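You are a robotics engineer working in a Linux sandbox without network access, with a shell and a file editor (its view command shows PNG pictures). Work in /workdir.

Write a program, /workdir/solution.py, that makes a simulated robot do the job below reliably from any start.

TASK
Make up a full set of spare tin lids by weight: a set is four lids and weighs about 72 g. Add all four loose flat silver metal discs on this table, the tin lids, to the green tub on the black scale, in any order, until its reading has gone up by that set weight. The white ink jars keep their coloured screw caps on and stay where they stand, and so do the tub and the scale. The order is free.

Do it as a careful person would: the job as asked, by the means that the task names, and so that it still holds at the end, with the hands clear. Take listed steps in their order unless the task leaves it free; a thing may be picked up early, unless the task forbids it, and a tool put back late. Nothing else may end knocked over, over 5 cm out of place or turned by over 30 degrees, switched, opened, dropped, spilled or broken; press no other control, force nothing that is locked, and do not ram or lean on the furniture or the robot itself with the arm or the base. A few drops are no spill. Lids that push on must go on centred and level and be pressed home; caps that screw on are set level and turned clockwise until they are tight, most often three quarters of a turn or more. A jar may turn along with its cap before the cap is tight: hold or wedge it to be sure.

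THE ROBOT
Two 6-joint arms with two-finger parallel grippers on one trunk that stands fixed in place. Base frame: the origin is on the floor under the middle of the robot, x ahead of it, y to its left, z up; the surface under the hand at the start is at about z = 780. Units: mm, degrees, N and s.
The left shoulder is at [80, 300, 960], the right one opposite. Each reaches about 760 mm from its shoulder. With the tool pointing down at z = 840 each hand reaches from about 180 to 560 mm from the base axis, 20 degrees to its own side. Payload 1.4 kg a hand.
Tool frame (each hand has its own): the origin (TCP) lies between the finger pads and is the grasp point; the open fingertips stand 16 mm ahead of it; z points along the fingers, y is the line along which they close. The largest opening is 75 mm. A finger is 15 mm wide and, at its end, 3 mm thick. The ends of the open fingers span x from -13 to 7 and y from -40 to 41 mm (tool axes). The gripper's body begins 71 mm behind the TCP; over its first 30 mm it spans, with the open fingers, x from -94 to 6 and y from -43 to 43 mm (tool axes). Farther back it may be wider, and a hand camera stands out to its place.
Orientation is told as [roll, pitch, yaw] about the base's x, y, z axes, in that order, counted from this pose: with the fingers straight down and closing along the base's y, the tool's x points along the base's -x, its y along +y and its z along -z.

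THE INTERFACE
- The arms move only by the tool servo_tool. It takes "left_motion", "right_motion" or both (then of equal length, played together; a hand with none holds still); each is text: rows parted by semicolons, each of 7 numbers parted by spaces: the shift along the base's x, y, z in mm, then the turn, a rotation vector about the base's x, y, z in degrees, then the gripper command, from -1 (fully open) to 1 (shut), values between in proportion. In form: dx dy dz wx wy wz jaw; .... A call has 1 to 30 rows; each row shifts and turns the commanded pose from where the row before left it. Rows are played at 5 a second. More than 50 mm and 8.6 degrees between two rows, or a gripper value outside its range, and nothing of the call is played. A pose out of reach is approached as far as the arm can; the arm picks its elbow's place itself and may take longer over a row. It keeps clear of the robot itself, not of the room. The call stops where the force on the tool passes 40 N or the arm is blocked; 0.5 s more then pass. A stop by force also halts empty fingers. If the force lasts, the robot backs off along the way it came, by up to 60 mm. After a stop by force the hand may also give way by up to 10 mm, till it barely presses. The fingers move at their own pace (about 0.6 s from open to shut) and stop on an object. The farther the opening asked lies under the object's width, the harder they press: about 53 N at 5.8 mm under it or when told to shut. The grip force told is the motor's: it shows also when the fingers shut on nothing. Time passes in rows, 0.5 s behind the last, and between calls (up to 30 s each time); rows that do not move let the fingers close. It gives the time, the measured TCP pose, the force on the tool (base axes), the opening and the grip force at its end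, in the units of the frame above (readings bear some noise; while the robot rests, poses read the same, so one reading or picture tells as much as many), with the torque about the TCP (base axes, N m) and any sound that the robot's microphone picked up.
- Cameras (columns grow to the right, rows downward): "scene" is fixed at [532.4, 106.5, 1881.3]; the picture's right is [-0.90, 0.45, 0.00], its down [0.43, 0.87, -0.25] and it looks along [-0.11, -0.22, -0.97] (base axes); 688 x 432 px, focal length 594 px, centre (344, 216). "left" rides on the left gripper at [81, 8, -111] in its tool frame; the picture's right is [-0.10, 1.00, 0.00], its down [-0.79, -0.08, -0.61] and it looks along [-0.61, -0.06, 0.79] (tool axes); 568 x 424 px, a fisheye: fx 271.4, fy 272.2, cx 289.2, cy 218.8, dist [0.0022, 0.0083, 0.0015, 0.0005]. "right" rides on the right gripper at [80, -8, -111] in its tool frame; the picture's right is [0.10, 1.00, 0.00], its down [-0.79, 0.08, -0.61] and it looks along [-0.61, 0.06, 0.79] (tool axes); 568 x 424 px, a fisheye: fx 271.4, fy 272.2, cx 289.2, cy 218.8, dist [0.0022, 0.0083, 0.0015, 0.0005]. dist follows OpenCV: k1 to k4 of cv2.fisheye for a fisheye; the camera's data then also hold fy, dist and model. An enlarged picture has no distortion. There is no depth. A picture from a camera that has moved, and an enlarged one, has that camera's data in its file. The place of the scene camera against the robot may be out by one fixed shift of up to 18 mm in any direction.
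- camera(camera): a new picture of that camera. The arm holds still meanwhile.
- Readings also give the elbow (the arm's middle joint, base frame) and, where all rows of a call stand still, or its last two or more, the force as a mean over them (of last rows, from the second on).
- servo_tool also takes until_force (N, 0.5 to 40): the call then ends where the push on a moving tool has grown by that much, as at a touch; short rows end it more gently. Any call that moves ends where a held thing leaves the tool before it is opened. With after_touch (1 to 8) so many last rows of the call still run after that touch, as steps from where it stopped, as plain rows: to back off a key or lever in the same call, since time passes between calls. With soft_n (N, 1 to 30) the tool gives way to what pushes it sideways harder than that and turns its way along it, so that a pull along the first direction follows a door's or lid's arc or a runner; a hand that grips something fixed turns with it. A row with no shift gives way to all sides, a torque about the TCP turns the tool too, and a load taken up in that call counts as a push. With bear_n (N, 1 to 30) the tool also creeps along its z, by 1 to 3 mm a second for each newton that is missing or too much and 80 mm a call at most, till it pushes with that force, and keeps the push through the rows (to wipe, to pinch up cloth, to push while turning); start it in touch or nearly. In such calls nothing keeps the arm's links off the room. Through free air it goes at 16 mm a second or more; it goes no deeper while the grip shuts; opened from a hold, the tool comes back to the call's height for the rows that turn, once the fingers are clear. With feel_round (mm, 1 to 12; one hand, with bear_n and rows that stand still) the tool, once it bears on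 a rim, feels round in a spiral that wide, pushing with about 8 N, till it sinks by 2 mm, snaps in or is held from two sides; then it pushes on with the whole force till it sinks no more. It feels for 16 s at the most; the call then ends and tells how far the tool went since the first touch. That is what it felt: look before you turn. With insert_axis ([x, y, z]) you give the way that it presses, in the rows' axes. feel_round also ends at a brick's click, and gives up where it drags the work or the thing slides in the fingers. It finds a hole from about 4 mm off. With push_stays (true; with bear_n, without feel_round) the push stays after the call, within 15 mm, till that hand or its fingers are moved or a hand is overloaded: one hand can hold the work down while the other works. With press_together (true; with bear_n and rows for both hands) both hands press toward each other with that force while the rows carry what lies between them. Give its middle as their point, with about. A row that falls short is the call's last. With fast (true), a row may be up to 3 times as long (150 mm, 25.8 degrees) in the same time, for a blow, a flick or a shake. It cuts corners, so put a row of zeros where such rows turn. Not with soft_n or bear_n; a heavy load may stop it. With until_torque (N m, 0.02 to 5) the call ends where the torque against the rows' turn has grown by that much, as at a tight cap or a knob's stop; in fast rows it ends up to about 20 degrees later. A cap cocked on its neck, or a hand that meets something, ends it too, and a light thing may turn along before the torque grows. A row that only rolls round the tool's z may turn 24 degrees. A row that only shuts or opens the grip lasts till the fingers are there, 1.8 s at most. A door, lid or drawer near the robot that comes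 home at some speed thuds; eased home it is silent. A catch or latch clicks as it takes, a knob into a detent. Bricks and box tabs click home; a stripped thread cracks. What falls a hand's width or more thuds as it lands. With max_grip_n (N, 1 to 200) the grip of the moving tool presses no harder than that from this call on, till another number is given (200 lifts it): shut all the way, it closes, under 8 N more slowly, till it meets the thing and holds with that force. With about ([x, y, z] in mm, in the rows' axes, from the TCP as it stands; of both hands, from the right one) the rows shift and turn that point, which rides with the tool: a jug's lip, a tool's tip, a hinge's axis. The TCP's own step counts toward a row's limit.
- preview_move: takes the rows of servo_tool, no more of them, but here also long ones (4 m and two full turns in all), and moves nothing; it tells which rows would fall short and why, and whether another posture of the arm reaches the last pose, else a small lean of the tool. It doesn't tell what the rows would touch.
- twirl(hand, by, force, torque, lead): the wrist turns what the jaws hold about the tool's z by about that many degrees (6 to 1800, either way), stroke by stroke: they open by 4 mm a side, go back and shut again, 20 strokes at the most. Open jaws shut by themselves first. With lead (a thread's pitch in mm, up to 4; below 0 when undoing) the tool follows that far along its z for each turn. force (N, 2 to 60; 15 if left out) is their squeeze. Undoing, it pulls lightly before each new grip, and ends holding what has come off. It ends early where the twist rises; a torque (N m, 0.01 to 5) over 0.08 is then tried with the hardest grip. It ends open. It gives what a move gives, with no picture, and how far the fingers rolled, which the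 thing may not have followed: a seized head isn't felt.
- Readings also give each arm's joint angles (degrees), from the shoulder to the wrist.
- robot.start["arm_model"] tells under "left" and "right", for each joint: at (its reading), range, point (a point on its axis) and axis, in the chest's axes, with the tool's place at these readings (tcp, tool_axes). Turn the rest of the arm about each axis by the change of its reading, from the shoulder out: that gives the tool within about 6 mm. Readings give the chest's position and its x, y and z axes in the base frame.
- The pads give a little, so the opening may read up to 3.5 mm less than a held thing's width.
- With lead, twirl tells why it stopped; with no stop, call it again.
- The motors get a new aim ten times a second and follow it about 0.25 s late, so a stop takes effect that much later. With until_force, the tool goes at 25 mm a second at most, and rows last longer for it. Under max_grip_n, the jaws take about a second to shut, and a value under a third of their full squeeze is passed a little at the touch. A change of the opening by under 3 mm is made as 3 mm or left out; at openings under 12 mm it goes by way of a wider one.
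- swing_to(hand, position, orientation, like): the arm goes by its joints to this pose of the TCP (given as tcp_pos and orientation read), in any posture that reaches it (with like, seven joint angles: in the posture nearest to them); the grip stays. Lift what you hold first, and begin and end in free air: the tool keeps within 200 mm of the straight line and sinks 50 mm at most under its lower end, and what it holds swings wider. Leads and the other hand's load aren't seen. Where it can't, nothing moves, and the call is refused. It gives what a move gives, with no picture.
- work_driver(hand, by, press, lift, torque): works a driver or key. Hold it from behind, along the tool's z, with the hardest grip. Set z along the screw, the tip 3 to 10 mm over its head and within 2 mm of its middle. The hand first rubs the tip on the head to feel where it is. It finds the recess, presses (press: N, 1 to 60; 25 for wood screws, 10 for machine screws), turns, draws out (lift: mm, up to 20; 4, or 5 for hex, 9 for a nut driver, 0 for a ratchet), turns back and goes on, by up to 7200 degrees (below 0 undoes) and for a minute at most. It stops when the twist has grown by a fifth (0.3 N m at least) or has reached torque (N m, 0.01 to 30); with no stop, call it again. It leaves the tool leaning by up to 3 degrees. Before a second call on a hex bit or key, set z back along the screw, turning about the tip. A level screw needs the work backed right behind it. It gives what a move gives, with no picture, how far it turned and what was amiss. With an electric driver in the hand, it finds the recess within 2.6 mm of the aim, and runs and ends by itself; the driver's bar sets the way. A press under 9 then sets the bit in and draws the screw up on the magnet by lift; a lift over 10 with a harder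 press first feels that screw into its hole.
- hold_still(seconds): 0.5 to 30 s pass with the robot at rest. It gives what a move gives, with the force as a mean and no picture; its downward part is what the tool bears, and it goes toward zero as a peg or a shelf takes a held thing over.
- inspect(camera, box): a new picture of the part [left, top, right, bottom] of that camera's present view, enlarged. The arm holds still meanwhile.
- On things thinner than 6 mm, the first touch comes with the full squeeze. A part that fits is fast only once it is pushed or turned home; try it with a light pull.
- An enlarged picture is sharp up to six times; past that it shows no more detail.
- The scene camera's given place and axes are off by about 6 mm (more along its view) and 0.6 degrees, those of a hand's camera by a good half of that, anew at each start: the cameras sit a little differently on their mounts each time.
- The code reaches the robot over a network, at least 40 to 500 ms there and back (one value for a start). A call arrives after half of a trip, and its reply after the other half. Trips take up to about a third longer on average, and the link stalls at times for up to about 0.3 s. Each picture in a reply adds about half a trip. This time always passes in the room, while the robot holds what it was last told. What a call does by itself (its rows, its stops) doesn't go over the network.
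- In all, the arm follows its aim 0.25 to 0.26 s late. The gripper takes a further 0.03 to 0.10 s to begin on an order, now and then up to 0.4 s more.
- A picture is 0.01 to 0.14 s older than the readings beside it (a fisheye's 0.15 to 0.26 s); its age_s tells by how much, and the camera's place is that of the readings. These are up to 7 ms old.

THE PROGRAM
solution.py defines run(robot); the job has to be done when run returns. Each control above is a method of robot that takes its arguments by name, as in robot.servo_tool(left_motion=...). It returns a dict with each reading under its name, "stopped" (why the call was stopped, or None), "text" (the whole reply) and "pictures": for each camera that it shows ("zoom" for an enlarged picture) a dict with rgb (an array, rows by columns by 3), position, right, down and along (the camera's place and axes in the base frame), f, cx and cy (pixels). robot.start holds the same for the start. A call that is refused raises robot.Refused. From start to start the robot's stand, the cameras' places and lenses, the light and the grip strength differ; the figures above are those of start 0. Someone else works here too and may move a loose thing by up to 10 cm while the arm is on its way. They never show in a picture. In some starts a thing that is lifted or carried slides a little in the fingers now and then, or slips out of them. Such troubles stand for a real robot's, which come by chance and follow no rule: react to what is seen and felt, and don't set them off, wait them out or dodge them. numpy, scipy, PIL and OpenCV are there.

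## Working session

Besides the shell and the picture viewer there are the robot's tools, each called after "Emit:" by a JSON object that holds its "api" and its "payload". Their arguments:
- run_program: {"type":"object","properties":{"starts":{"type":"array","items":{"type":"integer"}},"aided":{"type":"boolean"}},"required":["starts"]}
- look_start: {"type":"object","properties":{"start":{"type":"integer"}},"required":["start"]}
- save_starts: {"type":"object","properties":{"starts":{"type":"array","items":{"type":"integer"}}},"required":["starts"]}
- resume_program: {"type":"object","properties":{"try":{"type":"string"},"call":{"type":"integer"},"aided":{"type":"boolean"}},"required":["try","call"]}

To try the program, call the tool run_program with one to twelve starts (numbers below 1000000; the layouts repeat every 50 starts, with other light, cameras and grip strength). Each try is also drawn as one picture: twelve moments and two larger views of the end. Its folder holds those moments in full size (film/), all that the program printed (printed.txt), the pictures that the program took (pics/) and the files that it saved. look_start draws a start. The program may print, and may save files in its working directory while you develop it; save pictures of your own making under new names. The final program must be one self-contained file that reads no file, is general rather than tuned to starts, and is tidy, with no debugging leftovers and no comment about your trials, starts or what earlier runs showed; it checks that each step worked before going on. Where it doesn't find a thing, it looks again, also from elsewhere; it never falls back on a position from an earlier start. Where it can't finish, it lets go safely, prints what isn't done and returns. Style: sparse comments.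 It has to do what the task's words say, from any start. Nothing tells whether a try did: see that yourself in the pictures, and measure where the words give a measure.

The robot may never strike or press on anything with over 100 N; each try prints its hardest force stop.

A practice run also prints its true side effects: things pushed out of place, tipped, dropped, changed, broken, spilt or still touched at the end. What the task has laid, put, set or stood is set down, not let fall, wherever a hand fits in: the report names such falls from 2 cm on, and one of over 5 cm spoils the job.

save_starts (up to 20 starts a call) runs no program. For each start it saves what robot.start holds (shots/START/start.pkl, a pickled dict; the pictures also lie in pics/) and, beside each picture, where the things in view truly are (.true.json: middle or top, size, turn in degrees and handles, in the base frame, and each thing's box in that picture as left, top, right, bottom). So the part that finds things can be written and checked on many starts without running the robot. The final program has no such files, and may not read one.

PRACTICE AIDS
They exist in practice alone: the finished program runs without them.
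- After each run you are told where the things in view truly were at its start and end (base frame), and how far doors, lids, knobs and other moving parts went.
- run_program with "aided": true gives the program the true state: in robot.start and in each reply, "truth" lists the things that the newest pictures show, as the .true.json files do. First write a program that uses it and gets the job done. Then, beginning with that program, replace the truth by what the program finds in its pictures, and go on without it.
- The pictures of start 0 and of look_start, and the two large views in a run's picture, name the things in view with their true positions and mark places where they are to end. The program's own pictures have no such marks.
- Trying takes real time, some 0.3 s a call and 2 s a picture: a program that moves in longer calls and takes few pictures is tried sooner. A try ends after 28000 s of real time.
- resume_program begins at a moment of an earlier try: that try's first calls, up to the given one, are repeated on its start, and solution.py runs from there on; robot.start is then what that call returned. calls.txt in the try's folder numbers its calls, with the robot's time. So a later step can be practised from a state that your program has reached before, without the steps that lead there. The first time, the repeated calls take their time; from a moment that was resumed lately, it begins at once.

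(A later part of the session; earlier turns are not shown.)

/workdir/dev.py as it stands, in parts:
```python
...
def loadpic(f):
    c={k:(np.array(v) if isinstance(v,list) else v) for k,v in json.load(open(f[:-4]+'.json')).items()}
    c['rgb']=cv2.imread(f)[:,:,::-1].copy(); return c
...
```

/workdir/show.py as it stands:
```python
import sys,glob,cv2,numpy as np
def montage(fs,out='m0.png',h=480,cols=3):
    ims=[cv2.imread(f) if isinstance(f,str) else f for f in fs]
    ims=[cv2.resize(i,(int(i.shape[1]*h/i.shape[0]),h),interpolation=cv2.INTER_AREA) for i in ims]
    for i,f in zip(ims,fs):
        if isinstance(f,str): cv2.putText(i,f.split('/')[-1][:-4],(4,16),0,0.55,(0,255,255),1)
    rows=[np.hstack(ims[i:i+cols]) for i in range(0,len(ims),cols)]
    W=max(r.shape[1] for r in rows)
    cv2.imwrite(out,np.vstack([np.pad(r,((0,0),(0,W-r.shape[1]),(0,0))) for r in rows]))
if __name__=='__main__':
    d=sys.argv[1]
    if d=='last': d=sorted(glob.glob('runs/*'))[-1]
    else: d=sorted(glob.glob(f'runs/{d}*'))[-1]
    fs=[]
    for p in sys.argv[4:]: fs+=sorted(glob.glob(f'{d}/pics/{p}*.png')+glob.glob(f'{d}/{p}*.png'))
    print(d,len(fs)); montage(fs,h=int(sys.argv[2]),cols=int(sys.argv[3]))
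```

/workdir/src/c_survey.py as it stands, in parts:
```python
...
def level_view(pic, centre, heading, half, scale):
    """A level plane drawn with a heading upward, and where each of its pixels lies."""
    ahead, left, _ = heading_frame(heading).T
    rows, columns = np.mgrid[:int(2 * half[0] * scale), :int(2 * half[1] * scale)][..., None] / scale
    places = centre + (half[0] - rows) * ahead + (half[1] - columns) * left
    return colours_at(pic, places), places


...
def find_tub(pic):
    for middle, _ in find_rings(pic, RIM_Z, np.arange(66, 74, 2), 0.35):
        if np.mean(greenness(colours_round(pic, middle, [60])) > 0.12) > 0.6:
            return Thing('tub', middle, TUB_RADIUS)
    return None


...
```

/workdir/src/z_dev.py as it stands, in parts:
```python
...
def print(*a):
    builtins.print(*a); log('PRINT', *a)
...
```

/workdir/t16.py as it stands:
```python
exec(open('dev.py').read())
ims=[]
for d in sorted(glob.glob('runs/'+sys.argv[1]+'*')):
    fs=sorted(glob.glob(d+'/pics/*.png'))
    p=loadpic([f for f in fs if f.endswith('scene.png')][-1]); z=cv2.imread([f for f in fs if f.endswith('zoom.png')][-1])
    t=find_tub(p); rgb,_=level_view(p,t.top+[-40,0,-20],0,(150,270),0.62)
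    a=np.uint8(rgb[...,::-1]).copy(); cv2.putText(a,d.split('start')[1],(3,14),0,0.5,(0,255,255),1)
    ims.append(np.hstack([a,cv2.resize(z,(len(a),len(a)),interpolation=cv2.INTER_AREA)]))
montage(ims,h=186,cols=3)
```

Emit:
{"api": "run_program", "payload": {"starts": [12365,23471,34572,45684,56799,167835,278920,389056,490157,601278,712391,923444]}}

```text
start 12365: the program ran to its end; ended at 393 s after 182 calls; force stops 0; side effects: none; picture: runs/032_start12365/film.png
truly, at the start (base frame, mm): tin lid middle [490.0, 100.0, 892.0], turned -90.0 degrees; green tub middle [618.0, -100.0, 853.0], turned -90.0 degrees; tin lid middle [490.0, -300.0, 892.0], turned -90.0 degrees; tin lid middle [640.0, 50.0, 892.0], turned -90.0 degrees; tin lid middle [640.0, -300.0, 892.0], turned -90.0 degrees; lid middle [490.0, -300.0, 878.0], turned -90.0 degrees; blue ink jar middle [490.0, -300.0, 831.0], turned -90.0 degrees; ink scale tare button middle [514.0, -155.0, 799.0], slid to -0.0 (shut 0.0, open 2.0); lid middle [490.0, 100.0, 878.0], turned -90.0 degrees; red ink jar middle [490.0, 100.0, 831.0], turned -90.0 degrees; lid middle [640.0, -300.0, 878.0], turned -90.0 degrees; green ink jar middle [640.0, -300.0, 831.0], turned -90.0 degrees; red ink pot middle [665.0, 285.0, 828.0], turned -10.0 degrees; ink scale middle [600.0, -100.0, 789.0], turned -90.0 degrees; black rag middle [684.0, 400.0, 789.0], its own corners [[615.0, 348.0, 780.0], [750.0, 342.0, 780.0], [756.0, 466.0, 780.0], [602.0, 464.0, 784.0]], 74% lying open; lid middle [640.0, 50.0, 878.0], turned -90.0 degrees
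truly, at the end (base frame, mm): tin lid middle [621.0, -95.0, 818.0], turned -130.0 degrees; green tub middle [618.0, -100.0, 853.0], turned -90.0 degrees; tin lid middle [613.0, -100.0, 840.0], turned -69.0 degrees; tin lid middle [617.0, -92.0, 829.0], turned -110.0 degrees; lid middle [490.0, -300.0, 878.0], turned -90.0 degrees; blue ink jar middle [490.0, -300.0, 831.0], turned -90.0 degrees
truly, parts that move: ink scale tare button slides from 0 (shut) to 2 (open) mm: -0 at the start, -0 to -0 on the way, -0 at the end
Done: 4 of 4 lids are in the tub, and the reading has gone up by 72 g.

start 23471: the program ran to its end; ended at 226 s after 126 calls; force stops 0; side effects: none; picture: runs/032_start23471/film.png
truly, at the start (base frame, mm): tin lid middle [440.0, 100.0, 892.0], turned -90.0 degrees; green tub middle [568.0, -100.0, 853.0], turned -90.0 degrees; tin lid middle [440.0, -300.0, 892.0], turned -90.0 degrees; tin lid middle [590.0, 50.0, 892.0], turned -90.0 degrees; tin lid middle [590.0, -300.0, 892.0], turned -90.0 degrees; lid middle [440.0, -300.0, 878.0], turned -90.0 degrees; blue ink jar middle [440.0, -300.0, 831.0], turned -90.0 degrees; lid middle [440.0, 100.0, 878.0], turned -90.0 degrees; red ink jar middle [440.0, 100.0, 831.0], turned -90.0 degrees; red ink pot middle [615.0, 285.0, 828.0], turned -10.0 degrees; ink scale tare button middle [464.0, -155.0, 799.0], slid to -0.0 (shut 0.0, open 2.0); black rag middle [634.0, 400.0, 789.0], its own corners [[565.0, 348.0, 780.0], [700.0, 342.0, 780.0], [706.0, 466.0, 780.0], [552.0, 464.0, 784.0]], 74% lying open; lid middle [590.0, -300.0, 878.0], turned -90.0 degrees; green ink jar middle [590.0, -300.0, 831.0], turned -90.0 degrees; lid middle [590.0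, 50.0, 878.0], turned -90.0 degrees; yellow ink jar middle [590.0, 50.0, 831.0], turned -90.0 degrees
truly, at the end (base frame, mm): green tub middle [568.0, -100.0, 853.0], turned -90.0 degrees; tin lid middle [565.0, -99.0, 818.0], turned -26.0 degrees; tin lid middle [569.0, -107.0, 829.0], turned -72.0 degrees; tin lid middle [562.0, -103.0, 840.0], turned -102.0 degrees; lid middle [440.0, -300.0, 878.0], turned -90.0 degrees; blue ink jar middle [440.0, -300.0, 831.0], turned -90.0 degrees; long squeegee middle [631.0, 743.0, 811.0], turned -92.0 degrees; lid middle [590.0, -300.0, 878.0], turned -90.0 degrees
truly, parts that move: ink scale tare button slides from 0 (shut) to 2 (open) mm: -0 at the start, -0 to -0 on the way, -0 at the end
Done: 4 of 4 lids are in the tub, and the reading has gone up by 72 g.

start 34572: the program ran to its end; ended at 235 s after 133 calls; force stops 0; side effects: none; picture: runs/032_start34572/film.png
truly, at the start (base frame, mm): tin lid middle [440.0, 200.0, 892.0], turned -90.0 degrees; green tub middle [568.0, 0.0, 853.0], turned -90.0 degrees; tin lid middle [440.0, -200.0, 892.0], turned -90.0 degrees; tin lid middle [590.0, 150.0, 892.0], turned -90.0 degrees; tin lid middle [590.0, -200.0, 892.0], turned -90.0 degrees; lid middle [440.0, -200.0, 878.0], turned -90.0 degrees; lid middle [440.0, 200.0, 878.0], turned -90.0 degrees; blue ink jar middle [440.0, -200.0, 831.0], turned -90.0 degrees; red ink jar middle [440.0, 200.0, 831.0], turned -90.0 degrees; lid middle [590.0, -200.0, 878.0], turned -90.0 degrees; green ink jar middle [590.0, -200.0, 831.0], turned -90.0 degrees; red ink pot middle [615.0, 385.0, 828.0], turned -10.0 degrees; lid middle [590.0, 150.0, 878.0], turned -90.0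 degrees; yellow ink jar middle [590.0, 150.0, 831.0], turned -90.0 degrees; ink scale tare button middle [464.0, -55.0, 799.0], slid to -0.0 (shut 0.0, open 2.0); black rag middle [634.0, 500.0, 789.0], its own corners [[565.0, 448.0, 780.0], [700.0, 442.0, 780.0], [706.0, 566.0, 780.0], [552.0, 564.0, 784.0]], 74% lying open
truly, at the end (base frame, mm): tin lid middle [565.0, -6.0, 807.0], turned -122.0 degrees; green tub middle [568.0, 0.0, 853.0], turned -90.0 degrees; tin lid middle [577.0, -2.0, 840.0], turned -70.0 degrees; tin lid middle [564.0, 6.0, 829.0], turned -101.0 degrees; lid middle [440.0, 200.0, 878.0], turned -90.0 degrees; red ink pot middle [615.0, 385.0, 828.0], turned -10.0 degrees; black rag middle [634.0, 500.0, 789.0], its own corners [[565.0, 448.0, 780.0], [700.0, 442.0, 780.0], [706.0, 566.0, 780.0], [552.0, 564.0, 784.0]], 74% lying open; lid middle [440.0, -200.0, 878.0], turned -90.0 degrees
truly, parts that move: ink scale tare button slides from 0 (shut) to 2 (open) mm: -0 at the start, -0 to -0 on the way, -0 at the end
Done: 4 of 4 lids are in the tub, and the reading has gone up by 72 g.

start 45684: the program ran to its end; ended at 306 s after 164 calls; force stops 0; side effects: none; picture: runs/032_start45684/film.png
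truly, at the start (base frame, mm): tin lid middle [490.0, 150.0, 892.0], turned -90.0 degrees; green tub middle [618.0, -50.0, 853.0], turned -90.0 degrees; tin lid middle [491.0, -250.0, 892.0], turned -91.0 degrees; tin lid middle [640.0, 100.0, 892.0], turned -90.0 degrees; tin lid middle [640.0, -250.0, 892.0], turned -90.0 degrees; lid middle [490.0, -250.0, 878.0], turned -90.0 degrees; blue ink jar middle [490.0, -250.0, 831.0], turned -90.0 degrees; lid middle [490.0, 150.0, 878.0], turned -90.0 degrees; red ink jar middle [490.0, 150.0, 831.0], turned -90.0 degrees; ink scale tare button middle [514.0, -105.0, 799.0], slid to -0.0 (shut 0.0, open 2.0); lid middle [640.0, -250.0, 878.0], turned -90.0 degrees; green ink jar middle [640.0, -250.0, 831.0], turned -90.0 degrees; red ink pot middle [665.0, 335.0, 828.0], turned -10.0 degrees; lid middle [640.0, 100.0, 878.0], turned -90.0 degrees; yellow ink jar middle [640.0, 100.0, 831.0], turned -90.0 degrees; ink scale middle [600.0, -50.0, 789.0], turned -90.0 degrees
truly, at the end (base frame, mm): tin lid middle [619.0, -44.0, 818.0], turned -128.0 degrees; green tub middle [619.0, -50.0, 853.0], turned -90.0 degrees; tin lid middle [615.0, -50.0, 840.0], turned -69.0 degrees; tin lid middle [616.0, -49.0, 829.0], turned -107.0 degrees; lid middle [490.0, -250.0, 878.0], turned -90.0 degrees; blue ink jar middle [490.0, -250.0, 831.0], turned -90.0 degrees
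truly, parts that move: ink scale tare button slides from 0 (shut) to 2 (open) mm: -0 at the start, -0 to -0 on the way, -0 at the end
Done: 4 of 4 lids are in the tub, and the reading has gone up by 72 g.

start 56799: the program ran to its end; ended at 245 s after 135 calls; force stops 0; side effects: none; picture: runs/032_start56799/film.png
truly, at the start (base frame, mm): tin lid middle [440.0, 150.0, 892.0], turned -90.0 degrees; green tub middle [568.0, -50.0, 853.0], turned -90.0 degrees; tin lid middle [440.0, -250.0, 892.0], turned -90.0 degrees; tin lid middle [590.0, 100.0, 892.0], turned -90.0 degrees; tin lid middle [590.0, -250.0, 892.0], turned -90.0 degrees; lid middle [440.0, -250.0, 878.0], turned -90.0 degrees; lid middle [440.0, 150.0, 878.0], turned -90.0 degrees; blue ink jar middle [440.0, -250.0, 831.0], turned -90.0 degrees; red ink jar middle [440.0, 150.0, 831.0], turned -90.0 degrees; red ink pot middle [615.0, 335.0, 828.0], turned -10.0 degrees; ink scale tare button middle [464.0, -105.0, 799.0], slid to -0.0 (shut 0.0, open 2.0); lid middle [590.0, 100.0, 878.0], turned -90.0 degrees; yellow ink jar middle [590.0, 100.0, 831.0], turned -90.0 degrees; lid middle [590.0, -250.0, 878.0], turned -90.0 degrees; black rag middle [634.0, 450.0, 789.0], its own corners [[565.0, 398.0, 780.0], [700.0, 392.0, 780.0], [706.0, 516.0, 780.0], [552.0, 514.0, 784.0]], 74% lying open; green ink jar middle [590.0, -250.0, 831.0], turned -90.0 degrees
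truly, at the end (base frame, mm): tin lid middle [562.0, -52.0, 807.0], turned -126.0 degrees; green tub middle [567.0, -50.0, 853.0], turned -90.0 degrees; tin lid middle [571.0, -54.0, 818.0], turned -73.0 degrees; tin lid middle [571.0, -52.0, 840.0], turned -76.0 degrees; tin lid middle [575.0, -51.0, 829.0], turned -92.0 degrees; lid middle [440.0, -250.0, 878.0], turned -90.0 degrees; blue ink jar middle [440.0, -250.0, 831.0], turned -90.0 degrees; black rag middle [634.0, 450.0, 789.0], its own corners [[565.0, 398.0, 780.0], [700.0, 392.0, 780.0], [706.0, 516.0, 780.0], [552.0, 514.0, 784.0]], 74% lying open
truly, parts that move: ink scale tare button slides from 0 (shut) to 2 (open) mm: -0 at the start, -0 to -0 on the way, -0 at the end
Done: 4 of 4 lids are in the tub, and the reading has gone up by 72 g.

start 167835: the program ran to its end; ended at 271 s after 145 calls; force stops 0; side effects: none; picture: runs/032_start167835/film.png
truly, at the start (base frame, mm): tin lid middle [390.0, 100.0, 892.0], turned -90.0 degrees; green tub middle [518.0, -100.0, 853.0], turned -90.0 degrees; tin lid middle [390.0, -300.0, 892.0], turned -90.0 degrees; tin lid middle [540.0, 50.0, 892.0], turned -90.0 degrees; tin lid middle [540.0, -300.0, 892.0], turned -90.0 degrees; lid middle [390.0, -300.0, 878.0], turned -90.0 degrees; blue ink jar middle [390.0, -300.0, 831.0], turned -90.0 degrees; red ink pot middle [565.0, 285.0, 828.0], turned -10.0 degrees; ink scale tare button middle [414.0, -155.0, 799.0], slid to -0.0 (shut 0.0, open 2.0); lid middle [390.0, 100.0, 878.0], turned -90.0 degrees; red ink jar middle [390.0, 100.0, 831.0], turned -90.0 degrees; lid middle [540.0, -300.0, 878.0], turned -90.0 degrees; black rag middle [584.0,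 400.0, 789.0], its own corners [[515.0, 348.0, 780.0], [650.0, 342.0, 780.0], [656.0, 466.0, 780.0], [502.0, 464.0, 784.0]], 74% lying open; green ink jar middle [540.0, -300.0, 831.0], turned -90.0 degrees; lid middle [540.0, 50.0, 878.0], turned -90.0 degrees; green ink pot middle [675.0, 300.0, 828.0], turned -50.0 degrees
truly, at the end (base frame, mm): tin lid middle [512.0, -102.0, 807.0], turned -128.0 degrees; green tub middle [517.0, -100.0, 853.0], turned -90.0 degrees; tin lid middle [516.0, -105.0, 829.0], turned -75.0 degrees; tin lid middle [519.0, -95.0, 818.0], turned -88.0 degrees; tin lid middle [521.0, -100.0, 840.0], turned -100.0 degrees; lid middle [390.0, -300.0, 878.0], turned -90.0 degrees; blue ink jar middle [390.0, -300.0, 831.0], turned -90.0 degrees; lid middle [540.0, -300.0, 878.0], turned -90.0 degrees; green ink jar middle [540.0, -300.0, 831.0], turned -90.0 degrees
truly, parts that move: ink scale tare button slides from 0 (shut) to 2 (open) mm: -0 at the start, -0 to -0 on the way, -0 at the end
Done: 4 of 4 lids are in the tub, and the reading has gone up by 72 g.

start 278920: the program ran to its end; ended at 210 s after 133 calls; force stops 0; side effects: none; picture: runs/032_start278920/film.png
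truly, at the start (base frame, mm): tin lid middle [490.0, 100.0, 892.0], turned -90.0 degrees; green tub middle [618.0, -100.0, 853.0], turned -90.0 degrees; tin lid middle [490.0, -300.0, 892.0], turned -90.0 degrees; tin lid middle [640.0, 50.0, 892.0], turned -90.0 degrees; tin lid middle [640.0, -300.0, 892.0], turned -90.0 degrees; lid middle [490.0, -300.0, 878.0], turned -90.0 degrees; blue ink jar middle [490.0, -300.0, 831.0], turned -90.0 degrees; ink scale tare button middle [514.0, -155.0, 799.0], slid to -0.0 (shut 0.0, open 2.0); lid middle [490.0, 100.0, 878.0], turned -90.0 degrees; red ink jar middle [490.0, 100.0, 831.0], turned -90.0 degrees; lid middle [640.0, -300.0, 878.0], turned -90.0 degrees; green ink jar middle [640.0, -300.0, 831.0], turned -90.0 degrees; red ink pot middle [665.0, 285.0, 828.0], turned -10.0 degrees; ink scale middle [600.0, -100.0, 789.0], turned -90.0 degrees; black rag middle [684.0, 400.0, 789.0], its own corners [[615.0, 348.0, 780.0], [750.0, 342.0, 780.0], [756.0, 466.0, 780.0], [602.0, 464.0, 784.0]], 74% lying open; lid middle [640.0, 50.0, 878.0], turned -90.0 degrees
truly, at the end (base frame, mm): tin lid middle [612.0, -102.0, 807.0], turned -126.0 degrees; green tub middle [618.0, -100.0, 853.0], turned -90.0 degrees; tin lid middle [623.0, -105.0, 840.0], turned -77.0 degrees; tin lid middle [622.0, -100.0, 829.0], turned -115.0 degrees; lid middle [490.0, -300.0, 878.0], turned -90.0 degrees; blue ink jar middle [490.0, -300.0, 831.0], turned -90.0 degrees
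truly, parts that move: ink scale tare button slides from 0 (shut) to 2 (open) mm: -0 at the start, -0 to -0 on the way, -0 at the end
Done: 4 of 4 lids are in the tub, and the reading has gone up by 72 g.

start 389056: the program ran to its end; ended at 216 s after 133 calls; force stops 0; side effects: none; picture: runs/032_start389056/film.png
truly, at the start (base frame, mm): tin lid middle [440.0, 100.0, 892.0], turned -90.0 degrees; green tub middle [568.0, -100.0, 853.0], turned -90.0 degrees; tin lid middle [440.0, -300.0, 892.0], turned -90.0 degrees; tin lid middle [590.0, 50.0, 892.0], turned -90.0 degrees; tin lid middle [590.0, -300.0, 892.0], turned -90.0 degrees; lid middle [440.0, -300.0, 878.0], turned -90.0 degrees; blue ink jar middle [440.0, -300.0, 831.0], turned -90.0 degrees; lid middle [440.0, 100.0, 878.0], turned -90.0 degrees; red ink jar middle [440.0, 100.0, 831.0], turned -90.0 degrees; red ink pot middle [615.0, 285.0, 828.0], turned -10.0 degrees; ink scale tare button middle [464.0, -155.0, 799.0], slid to -0.0 (shut 0.0, open 2.0); black rag middle [634.0, 400.0, 789.0], its own corners [[565.0, 348.0, 780.0], [700.0, 342.0, 780.0], [706.0, 466.0, 780.0], [552.0, 464.0, 784.0]], 74% lying open; lid middle [590.0, -300.0, 878.0], turned -90.0 degrees; green ink jar middle [590.0, -300.0, 831.0], turned -90.0 degrees; lid middle [590.0, 50.0, 878.0], turned -90.0 degrees; yellow ink jar middle [590.0, 50.0, 831.0], turned -90.0 degrees
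truly, at the end (base frame, mm): green tub middle [568.0, -100.0, 853.0], turned -90.0 degrees; tin lid middle [567.0, -94.0, 818.0], turned -36.0 degrees; tin lid middle [574.0, -103.0, 829.0], turned -73.0 degrees; tin lid middle [569.0, -94.0, 840.0], turned -102.0 degrees; lid middle [440.0, -300.0, 878.0], turned -90.0 degrees; blue ink jar middle [440.0, -300.0, 831.0], turned -90.0 degrees; lid middle [590.0, -300.0, 878.0], turned -90.0 degrees
truly, parts that move: ink scale tare button slides from 0 (shut) to 2 (open) mm: -0 at the start, -0 to -0 on the way, -0 at the end
Done: 4 of 4 lids are in the tub, and the reading has gone up by 72 g.

start 490157: the program ran to its end; ended at 205 s after 135 calls; force stops 0; side effects: none; picture: runs/032_start490157/film.png
truly, at the start (base frame, mm): tin lid middle [440.0, 200.0, 892.0], turned -90.0 degrees; green tub middle [568.0, 0.0, 853.0], turned -90.0 degrees; tin lid middle [440.0, -200.0, 892.0], turned -90.0 degrees; tin lid middle [590.0, 150.0, 892.0], turned -90.0 degrees; tin lid middle [590.0, -200.0, 892.0], turned -90.0 degrees; lid middle [440.0, 200.0, 878.0], turned -90.0 degrees; lid middle [440.0, -200.0, 878.0], turned -90.0 degrees; blue ink jar middle [440.0, -200.0, 831.0], turned -90.0 degrees; red ink jar middle [440.0, 200.0, 831.0], turned -90.0 degrees; lid middle [590.0, -200.0, 878.0], turned -90.0 degrees; green ink jar middle [590.0, -200.0, 831.0], turned -90.0 degrees; red ink pot middle [615.0, 385.0, 828.0], turned -10.0 degrees; lid middle [590.0, 150.0, 878.0], turned -90.0 degrees; yellow ink jar middle [590.0, 150.0, 831.0], turned -90.0 degrees; ink scale tare button middle [464.0, -55.0, 799.0], slid to -0.0 (shut 0.0, open 2.0); black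 rag middle [634.0, 500.0, 789.0], its own corners [[565.0, 448.0, 780.0], [700.0, 442.0, 780.0], [706.0, 566.0, 780.0], [552.0, 564.0, 784.0]], 74% lying open
truly, at the end (base frame, mm): tin lid middle [574.0, 4.0, 818.0], turned -124.0 degrees; green tub middle [568.0, 0.0, 853.0], turned -90.0 degrees; tin lid middle [567.0, -1.0, 807.0], turned -83.0 degrees; tin lid middle [571.0, -1.0, 840.0], turned -69.0 degrees; tin lid middle [575.0, 3.0, 829.0], turned -92.0 degrees; lid middle [440.0, -200.0, 878.0], turned -90.0 degrees; lid middle [440.0, 200.0, 878.0], turned -90.0 degrees
truly, parts that move: ink scale tare button slides from 0 (shut) to 2 (open) mm: -0 at the start, -0 to -0 on the way, -0 at the end
Done: 4 of 4 lids are in the tub, and the reading has gone up by 72 g.

start 601278: the program ran to its end; ended at 212 s after 137 calls; force stops 0; side effects: none; picture: runs/032_start601278/film.png
truly, at the start (base frame, mm): tin lid middle [490.0, 150.0, 892.0], turned -90.0 degrees; green tub middle [618.0, -50.0, 853.0], turned -90.0 degrees; tin lid middle [490.0, -250.0, 892.0], turned -90.0 degrees; tin lid middle [640.0, 100.0, 892.0], turned -90.0 degrees; tin lid middle [640.0, -250.0, 892.0], turned -90.0 degrees; lid middle [490.0, -250.0, 878.0], turned -90.0 degrees; blue ink jar middle [490.0, -250.0, 831.0], turned -90.0 degrees; lid middle [490.0, 150.0, 878.0], turned -90.0 degrees; red ink jar middle [490.0, 150.0, 831.0], turned -90.0 degrees; ink scale tare button middle [514.0, -105.0, 799.0], slid to -0.0 (shut 0.0, open 2.0); lid middle [640.0, -250.0, 878.0], turned -90.0 degrees; green ink jar middle [640.0, -250.0, 831.0], turned -90.0 degrees; red ink pot middle [665.0, 335.0, 828.0], turned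 -10.0 degrees; lid middle [640.0, 100.0, 878.0], turned -90.0 degrees; yellow ink jar middle [640.0, 100.0, 831.0], turned -90.0 degrees; ink scale middle [600.0, -50.0, 789.0], turned -90.0 degrees
truly, at the end (base frame, mm): green tub middle [618.0, -50.0, 853.0], turned -90.0 degrees; tin lid middle [618.0, -50.0, 840.0], turned -68.0 degrees; tin lid middle [619.0, -57.0, 829.0], turned -99.0 degrees; lid middle [490.0, -250.0, 878.0], turned -90.0 degrees
truly, parts that move: ink scale tare button slides from 0 (shut) to 2 (open) mm: -0 at the start, -0 to -0 on the way, -0 at the end
Done: 4 of 4 lids are in the tub, and the reading has gone up by 72 g.

start 712391: the program ran to its end; ended at 241 s after 146 calls; force stops 0; side effects: none; picture: runs/032_start712391/film.png
truly, at the start (base frame, mm): tin lid middle [390.0, 100.0, 892.0], turned -90.0 degrees; green tub middle [518.0, -100.0, 853.0], turned -90.0 degrees; tin lid middle [390.0, -300.0, 892.0], turned -90.0 degrees; tin lid middle [540.0, 50.0, 892.0], turned -90.0 degrees; tin lid middle [540.0, -300.0, 892.0], turned -90.0 degrees; lid middle [390.0, -300.0, 878.0], turned -90.0 degrees; blue ink jar middle [390.0, -300.0, 831.0], turned -90.0 degrees; red ink pot middle [565.0, 285.0, 828.0], turned -10.0 degrees; ink scale tare button middle [414.0, -155.0, 799.0], slid to -0.0 (shut 0.0, open 2.0); lid middle [390.0, 100.0, 878.0], turned -90.0 degrees; red ink jar middle [390.0, 100.0, 831.0], turned -90.0 degrees; black rag middle [584.0, 400.0, 789.0], its own corners [[515.0, 348.0, 780.0], [650.0, 342.0, 780.0], [656.0, 466.0, 780.0], [502.0, 464.0, 784.0]], 74% lying open; lid middle [540.0, -300.0, 878.0], turned -90.0 degrees; green ink jar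 middle [540.0, -300.0, 831.0], turned -90.0 degrees; green ink pot middle [675.0, 300.0, 828.0], turned -50.0 degrees; lid middle [540.0, 50.0, 878.0], turned -90.0 degrees
truly, at the end (base frame, mm): green tub middle [518.0, -100.0, 853.0], turned -90.0 degrees; tin lid middle [517.0, -93.0, 818.0], turned -21.0 degrees; tin lid middle [519.0, -99.0, 829.0], turned -85.0 degrees; tin lid middle [515.0, -102.0, 840.0], turned -110.0 degrees; lid middle [390.0, -300.0, 878.0], turned -90.0 degrees; blue ink jar middle [390.0, -300.0, 831.0], turned -90.0 degrees; lid middle [540.0, -300.0, 878.0], turned -90.0 degrees; long squeegee middle [581.0, 743.0, 811.0], turned -92.0 degrees; black rag middle [584.0, 400.0, 789.0], its own corners [[515.0, 348.0, 780.0], [650.0, 342.0, 780.0], [656.0, 466.0, 780.0], [502.0, 464.0, 784.0]], 74% lying open; green ink jar middle [540.0, -300.0, 831.0], turned -90.0 degrees
truly, parts that move: ink scale tare button slides from 0 (shut) to 2 (open) mm: -0 at the start, -0 to -0 on the way, -0 at the end
Done: 4 of 4 lids are in the tub, and the reading has gone up by 72 g.

start 923444: the program ran to its end; ended at 202 s after 131 calls; force stops 0; side effects: none; picture: runs/032_start923444/film.png
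truly, at the start (base frame, mm): tin lid middle [440.0, 150.0, 892.0], turned -90.0 degrees; green tub middle [568.0, -50.0, 853.0], turned -90.0 degrees; tin lid middle [440.0, -250.0, 892.0], turned -90.0 degrees; tin lid middle [590.0, 100.0, 892.0], turned -90.0 degrees; tin lid middle [590.0, -250.0, 892.0], turned -90.0 degrees; lid middle [440.0, -250.0, 878.0], turned -90.0 degrees; blue ink jar middle [440.0, -250.0, 831.0], turned -90.0 degrees; lid middle [440.0, 150.0, 878.0], turned -90.0 degrees; red ink jar middle [440.0, 150.0, 831.0], turned -90.0 degrees; red ink pot middle [615.0, 335.0, 828.0], turned -10.0 degrees; ink scale tare button middle [464.0, -105.0, 799.0], slid to -0.0 (shut 0.0, open 2.0); lid middle [590.0, 100.0, 878.0], turned -90.0 degrees; lid middle [590.0, -250.0, 878.0], turned -90.0 degrees; yellow ink jar middle [590.0, 100.0, 831.0], turned -90.0 degrees; green ink jar middle [590.0, -250.0, 831.0], turned -90.0 degrees; black rag middle [634.0, 450.0, 789.0], its own corners [[565.0, 398.0, 780.0], [700.0, 392.0, 780.0], [706.0, 516.0, 780.0], [552.0, 514.0, 784.0]], 74% lying open
truly, at the end (base frame, mm): tin lid middle [567.0, -51.0, 807.0], turned -128.0 degrees; green tub middle [565.0, -49.0, 853.0], turned -90.0 degrees; tin lid middle [563.0, -42.0, 840.0], turned -73.0 degrees; tin lid middle [568.0, -48.0, 829.0], turned -98.0 degrees; lid middle [440.0, -250.0, 878.0], turned -90.0 degrees; blue ink jar middle [440.0, -250.0, 831.0], turned -90.0 degrees
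truly, parts that move: ink scale tare button slides from 0 (shut) to 2 (open) mm: -0 at the start, -0 to -0 on the way, -0 at the end
Done: 4 of 4 lids are in the tub, and the reading has gone up by 72 g.
```

```bash
cd /workdir && cmp solution.py final_v1.py && echo same && python3 -m py_compile solution.py && python3 t16.py 032 && ls -la m*.png | head
```

```text
sameTraceback (most recent call last):
  File "/workdir/t16.py", line 6, in <module>
    t=find_tub(p); rgb,_=level_view(p,t.top+[-40,0,-20],0,(150,270),0.62)
                                      ^^^^^
AttributeError: 'NoneType' object has no attribute 'top'
```

```bash
cd /workdir && cat t16.py; ls; ls -d */ | head -50
```

```text
exec(open('dev.py').read())
ims=[]
for d in sorted(glob.glob('runs/'+sys.argv[1]+'*')):
    fs=sorted(glob.glob(d+'/pics/*.png'))
    p=loadpic([f for f in fs if f.endswith('scene.png')][-1]); z=cv2.imread([f for f in fs if f.endswith('zoom.png')][-1])
    t=find_tub(p); rgb,_=level_view(p,t.top+[-40,0,-20],0,(150,270),0.62)
    a=np.uint8(rgb[...,::-1]).copy(); cv2.putText(a,d.split('start')[1],(3,14),0,0.5,(0,255,255),1)
    ims.append(np.hstack([a,cv2.resize(z,(len(a),len(a)),interpolation=cv2.INTER_AREA)]))
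montage(ims,h=186,cols=3)
__pycache__
build.sh
core.py
dev.py
exp.py
exp0.py
final_v1.py
fingD.pkl
lib0.py
m0.png
m1.png
mkres.py
pics
res1.py
res35.py
runs
shots
show.py
solution.py
src
src_v1
start0
summ.py
t1.py
t10.py
t11.py
t12.py
t13.py
t14.py
t15.py
t16.py
t2.py
t3.py
t4.py
t5.py
t6.py
t7.py
t8.py
t9.py
vis.py
x1.py
x2.py
x3.py
x4.py
__pycache__/
pics/
runs/
shots/
src/
src_v1/
start0/
```

```bash
cd /workdir && cat > t17.py <<'E'
exec(open('dev.py').read())
ims=[]
for d in sorted(glob.glob('runs/'+sys.argv[1]+'*')):
    fs=sorted(glob.glob(d+'/pics/*.png'))
    sc=[f for f in fs if f.endswith('scene.png')]
    p=loadpic(sc[-1]); zs=[f for f in fs if f.endswith('zoom.png')]
    t=find_tub(p)
    print(d, os.path.basename(sc[-1]), os.path.basename(fs[-1]), None if t is None else np.round(t.top))
E
python3 t17.py 032; ls runs | tail -14; ls runs/$(ls runs | tail -1) runs/$(ls runs | tail -1)/film
```

```text
031_start881248
031_start93403
032_start12365
032_start167835
032_start23471
032_start278920
032_start34572
032_start389056
032_start45684
032_start490157
032_start56799
032_start601278
032_start712391
032_start923444
runs/032_start923444:
calls.txt
film
film.png
pics
printed.txt
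solution.py

runs/032_start923444/film:
00_0s.png
01_14s.png
02_33s.png
03_53s.png
04_62s.png
05_86s.png
06_104s.png
07_122s.png
08_144s.png
09_160s.png
10_201s.png
11_202s.pngTraceback (most recent call last):
  File "/workdir/t17.py", line 8, in <module>
    print(d, os.path.basename(sc[-1]), os.path.basename(fs[-1]), None if t is None else np.round(t.top))
             ^^
NameError: name 'os' is not defined. Did you mean: 'fs'? Or did you forget to import 'os'?
```

```bash
cd /workdir && sed -i '1a import os' t17.py && python3 t17.py 032
```

```text
runs/032_start12365 203_scene.png 214_zoom.png None
runs/032_start167835 170_scene.png 173_zoom.png [510. -92. 908.]
runs/032_start23471 151_scene.png 152_zoom.png [558. -94. 908.]
runs/032_start278920 158_scene.png 159_zoom.png [ 620. -106.  908.]
runs/032_start34572 160_scene.png 161_zoom.png [572.  -4. 908.]
runs/032_start389056 158_scene.png 159_zoom.png [ 562. -118.  908.]
runs/032_start45684 187_scene.png 193_zoom.png [624. -56. 908.]
runs/032_start490157 160_scene.png 161_zoom.png [562.   2. 908.]
runs/032_start56799 162_scene.png 163_zoom.png [554. -44. 908.]
runs/032_start601278 161_scene.png 162_zoom.png [626. -46. 908.]
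runs/032_start712391 170_scene.png 173_zoom.png [ 526. -110.  908.]
runs/032_start923444 156_scene.png 157_zoom.png [556. -50. 908.]
```

View /workdir/runs/032_start12365/film.png

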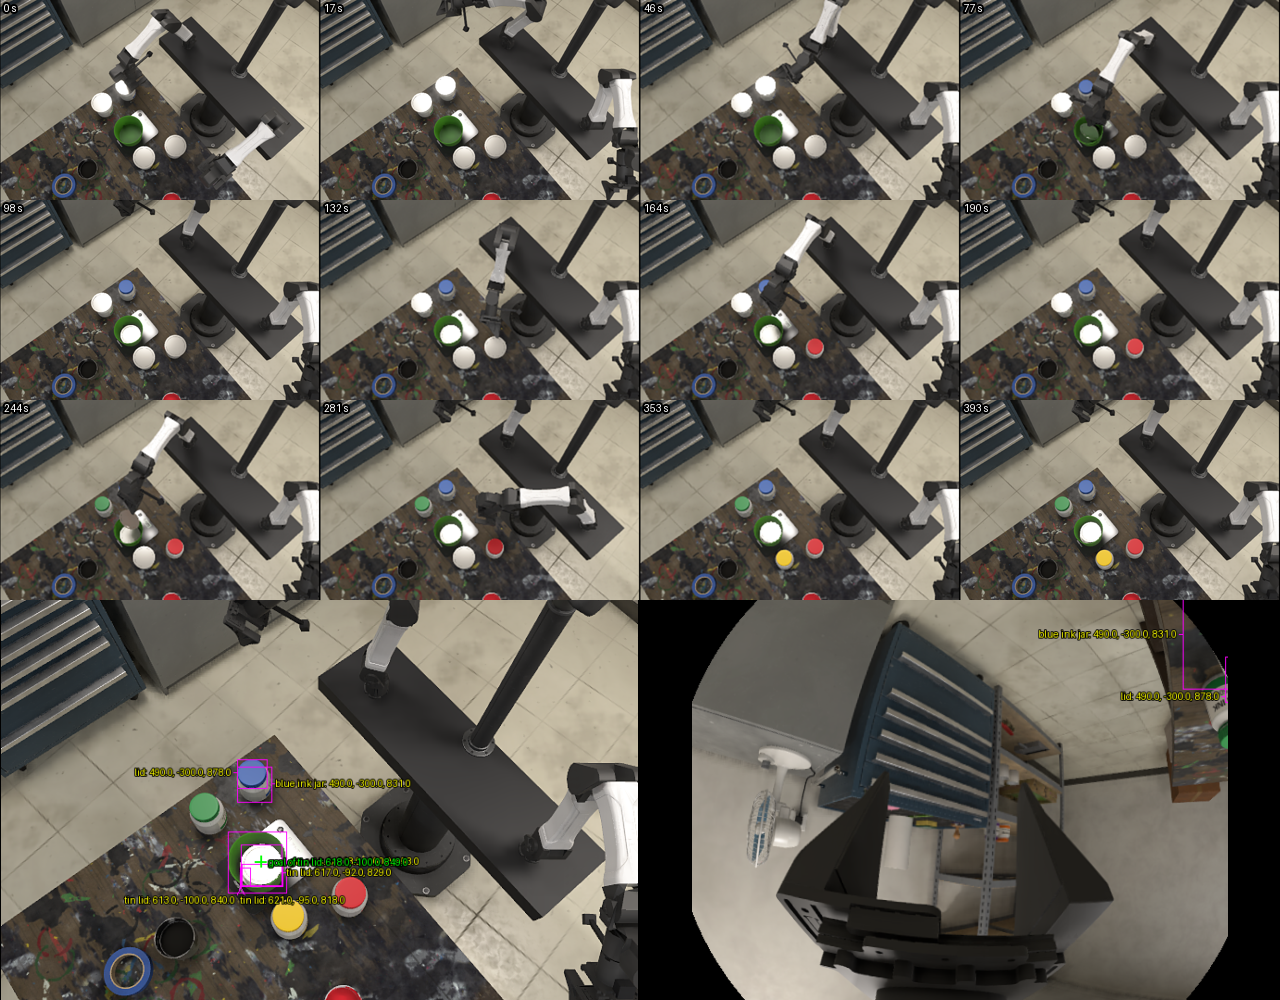

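View /workdir/runs/032_start12365/pics/203_scene.png

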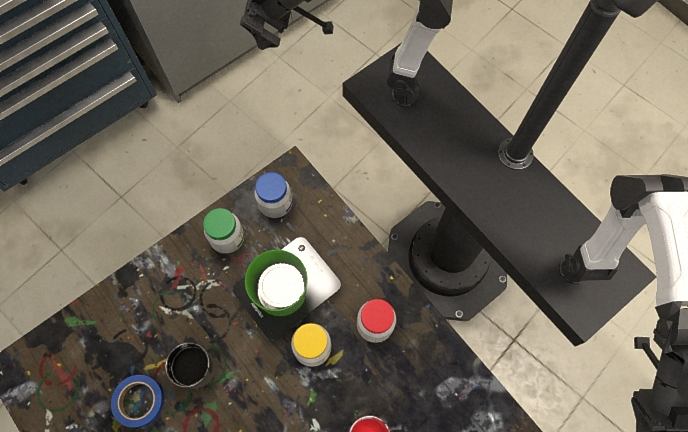

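```bash
cd /workdir && cat runs/032_start12365/printed.txt; tail -25 runs/032_start12365/calls.txt | cut -c1-200; ls runs/032_start12365/pics/*.png | tail -15
```

```text
Done: 4 of 4 lids are in the tub, and the reading has gone up by 72 g.
158 336.1 s servo_tool
159 336.4 s camera
160 338.6 s servo_tool
161 340.5 s servo_tool
162 341.8 s servo_tool
163 343.5 s servo_tool
164 345.5 s servo_tool
165 348.2 s servo_tool
166 353.2 s servo_tool
167 353.5 s camera
168 357.7 s servo_tool
169 358.0 s camera
170 362.1 s servo_tool
171 362.4 s camera
172 367.0 s servo_tool
173 367.3 s camera
174 371.9 s servo_tool
175 376.9 s servo_tool
176 377.2 s camera
177 377.7 s inspect
178 382.9 s servo_tool
179 387.6 s servo_tool
180 387.8 s camera
181 388.3 s inspect
182 393.1 s servo_tool
runs/032_start12365/pics/167_left.png
runs/032_start12365/pics/168_zoom.png
runs/032_start12365/pics/171_left.png
runs/032_start12365/pics/174_left.png
runs/032_start12365/pics/177_left.png
runs/032_start12365/pics/187_left.png
runs/032_start12365/pics/190_left.png
runs/032_start12365/pics/199_scene.png
runs/032_start12365/pics/201_right.png
runs/032_start12365/pics/203_scene.png
runs/032_start12365/pics/205_right.png
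runs/032_start12365/pics/208_left.png
runs/032_start12365/pics/209_zoom.png
runs/032_start12365/pics/213_right.png
runs/032_start12365/pics/214_zoom.png
```

```bash
cd /workdir && cat > t18.py <<'E'
exec(open('dev.py').read())
ims=[]
for d in sorted(glob.glob('runs/'+sys.argv[1]+'*')):
    fs=sorted(glob.glob(d+'/pics/*.png'))
    p=loadpic([f for f in fs if f.endswith('scene.png')][-1]); z=cv2.imread([f for f in fs if f.endswith('zoom.png')][-1])
    t=find_tub(p); c=np.array([618.,-100,908]) if t is None else t.top
    rgb,_=level_view(p,c+[-40,0,-20],0,(150,270),0.62)
    a=np.uint8(rgb[...,::-1]).copy(); cv2.putText(a,d.split('start')[1],(3,14),0,0.5,(0,255,255),1)
    ims.append(np.hstack([a,cv2.resize(z,(len(a),len(a)),interpolation=cv2.INTER_AREA)]))
montage(ims,h=186,cols=3)
E
python3 t18.py 032; cat runs/032*/printed.txt
```

```text
Done: 4 of 4 lids are in the tub, and the reading has gone up by 72 g.
Done: 4 of 4 lids are in the tub, and the reading has gone up by 72 g.
Done: 4 of 4 lids are in the tub, and the reading has gone up by 72 g.
Done: 4 of 4 lids are in the tub, and the reading has gone up by 72 g.
Done: 4 of 4 lids are in the tub, and the reading has gone up by 72 g.
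Done: 4 of 4 lids are in the tub, and the reading has gone up by 72 g.
Done: 4 of 4 lids are in the tub, and the reading has gone up by 72 g.
Done: 4 of 4 lids are in the tub, and the reading has gone up by 72 g.
Done: 4 of 4 lids are in the tub, and the reading has gone up by 72 g.
Done: 4 of 4 lids are in the tub, and the reading has gone up by 72 g.
Done: 4 of 4 lids are in the tub, and the reading has gone up by 72 g.
Done: 4 of 4 lids are in the tub, and the reading has gone up by 72 g.
```

View /workdir/m0.png

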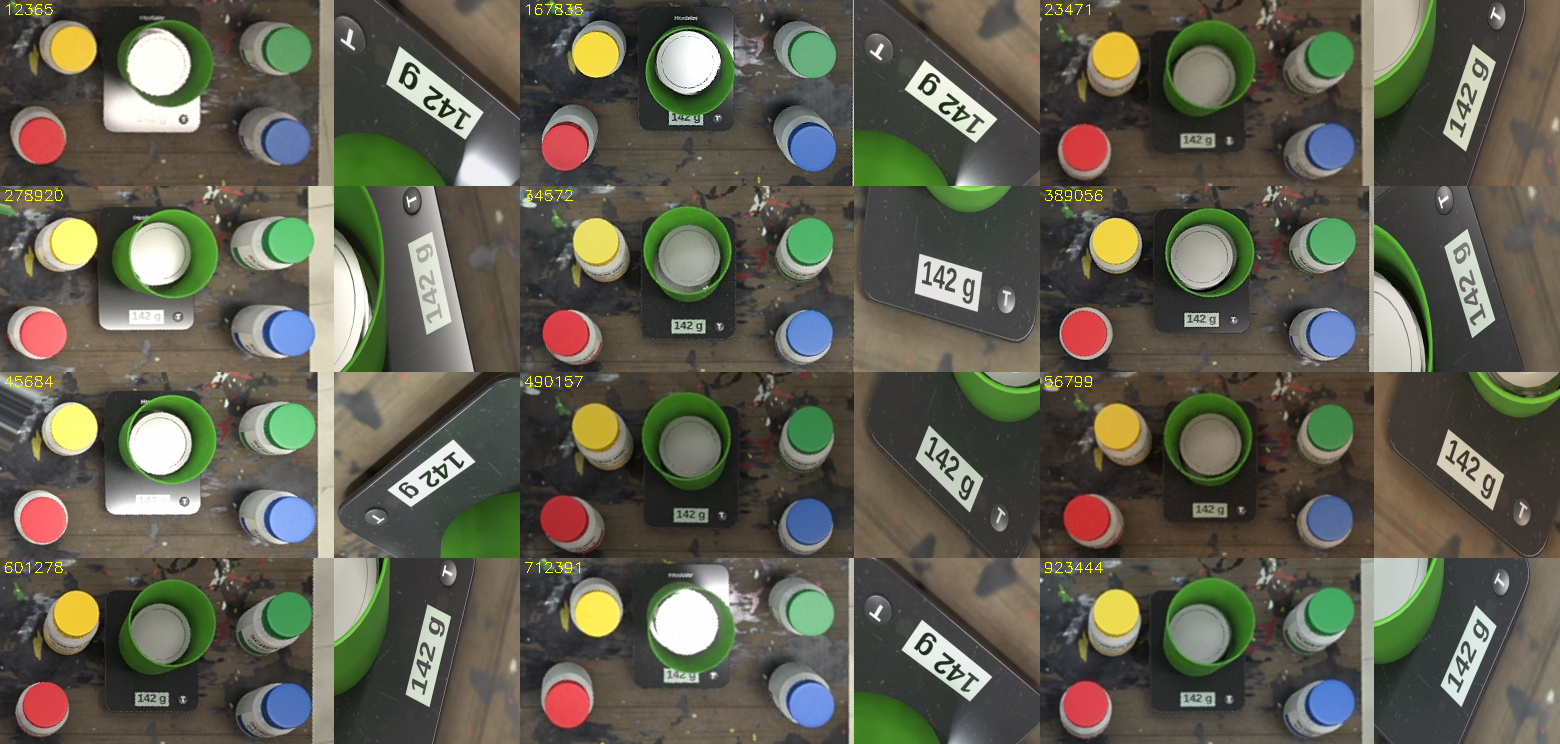

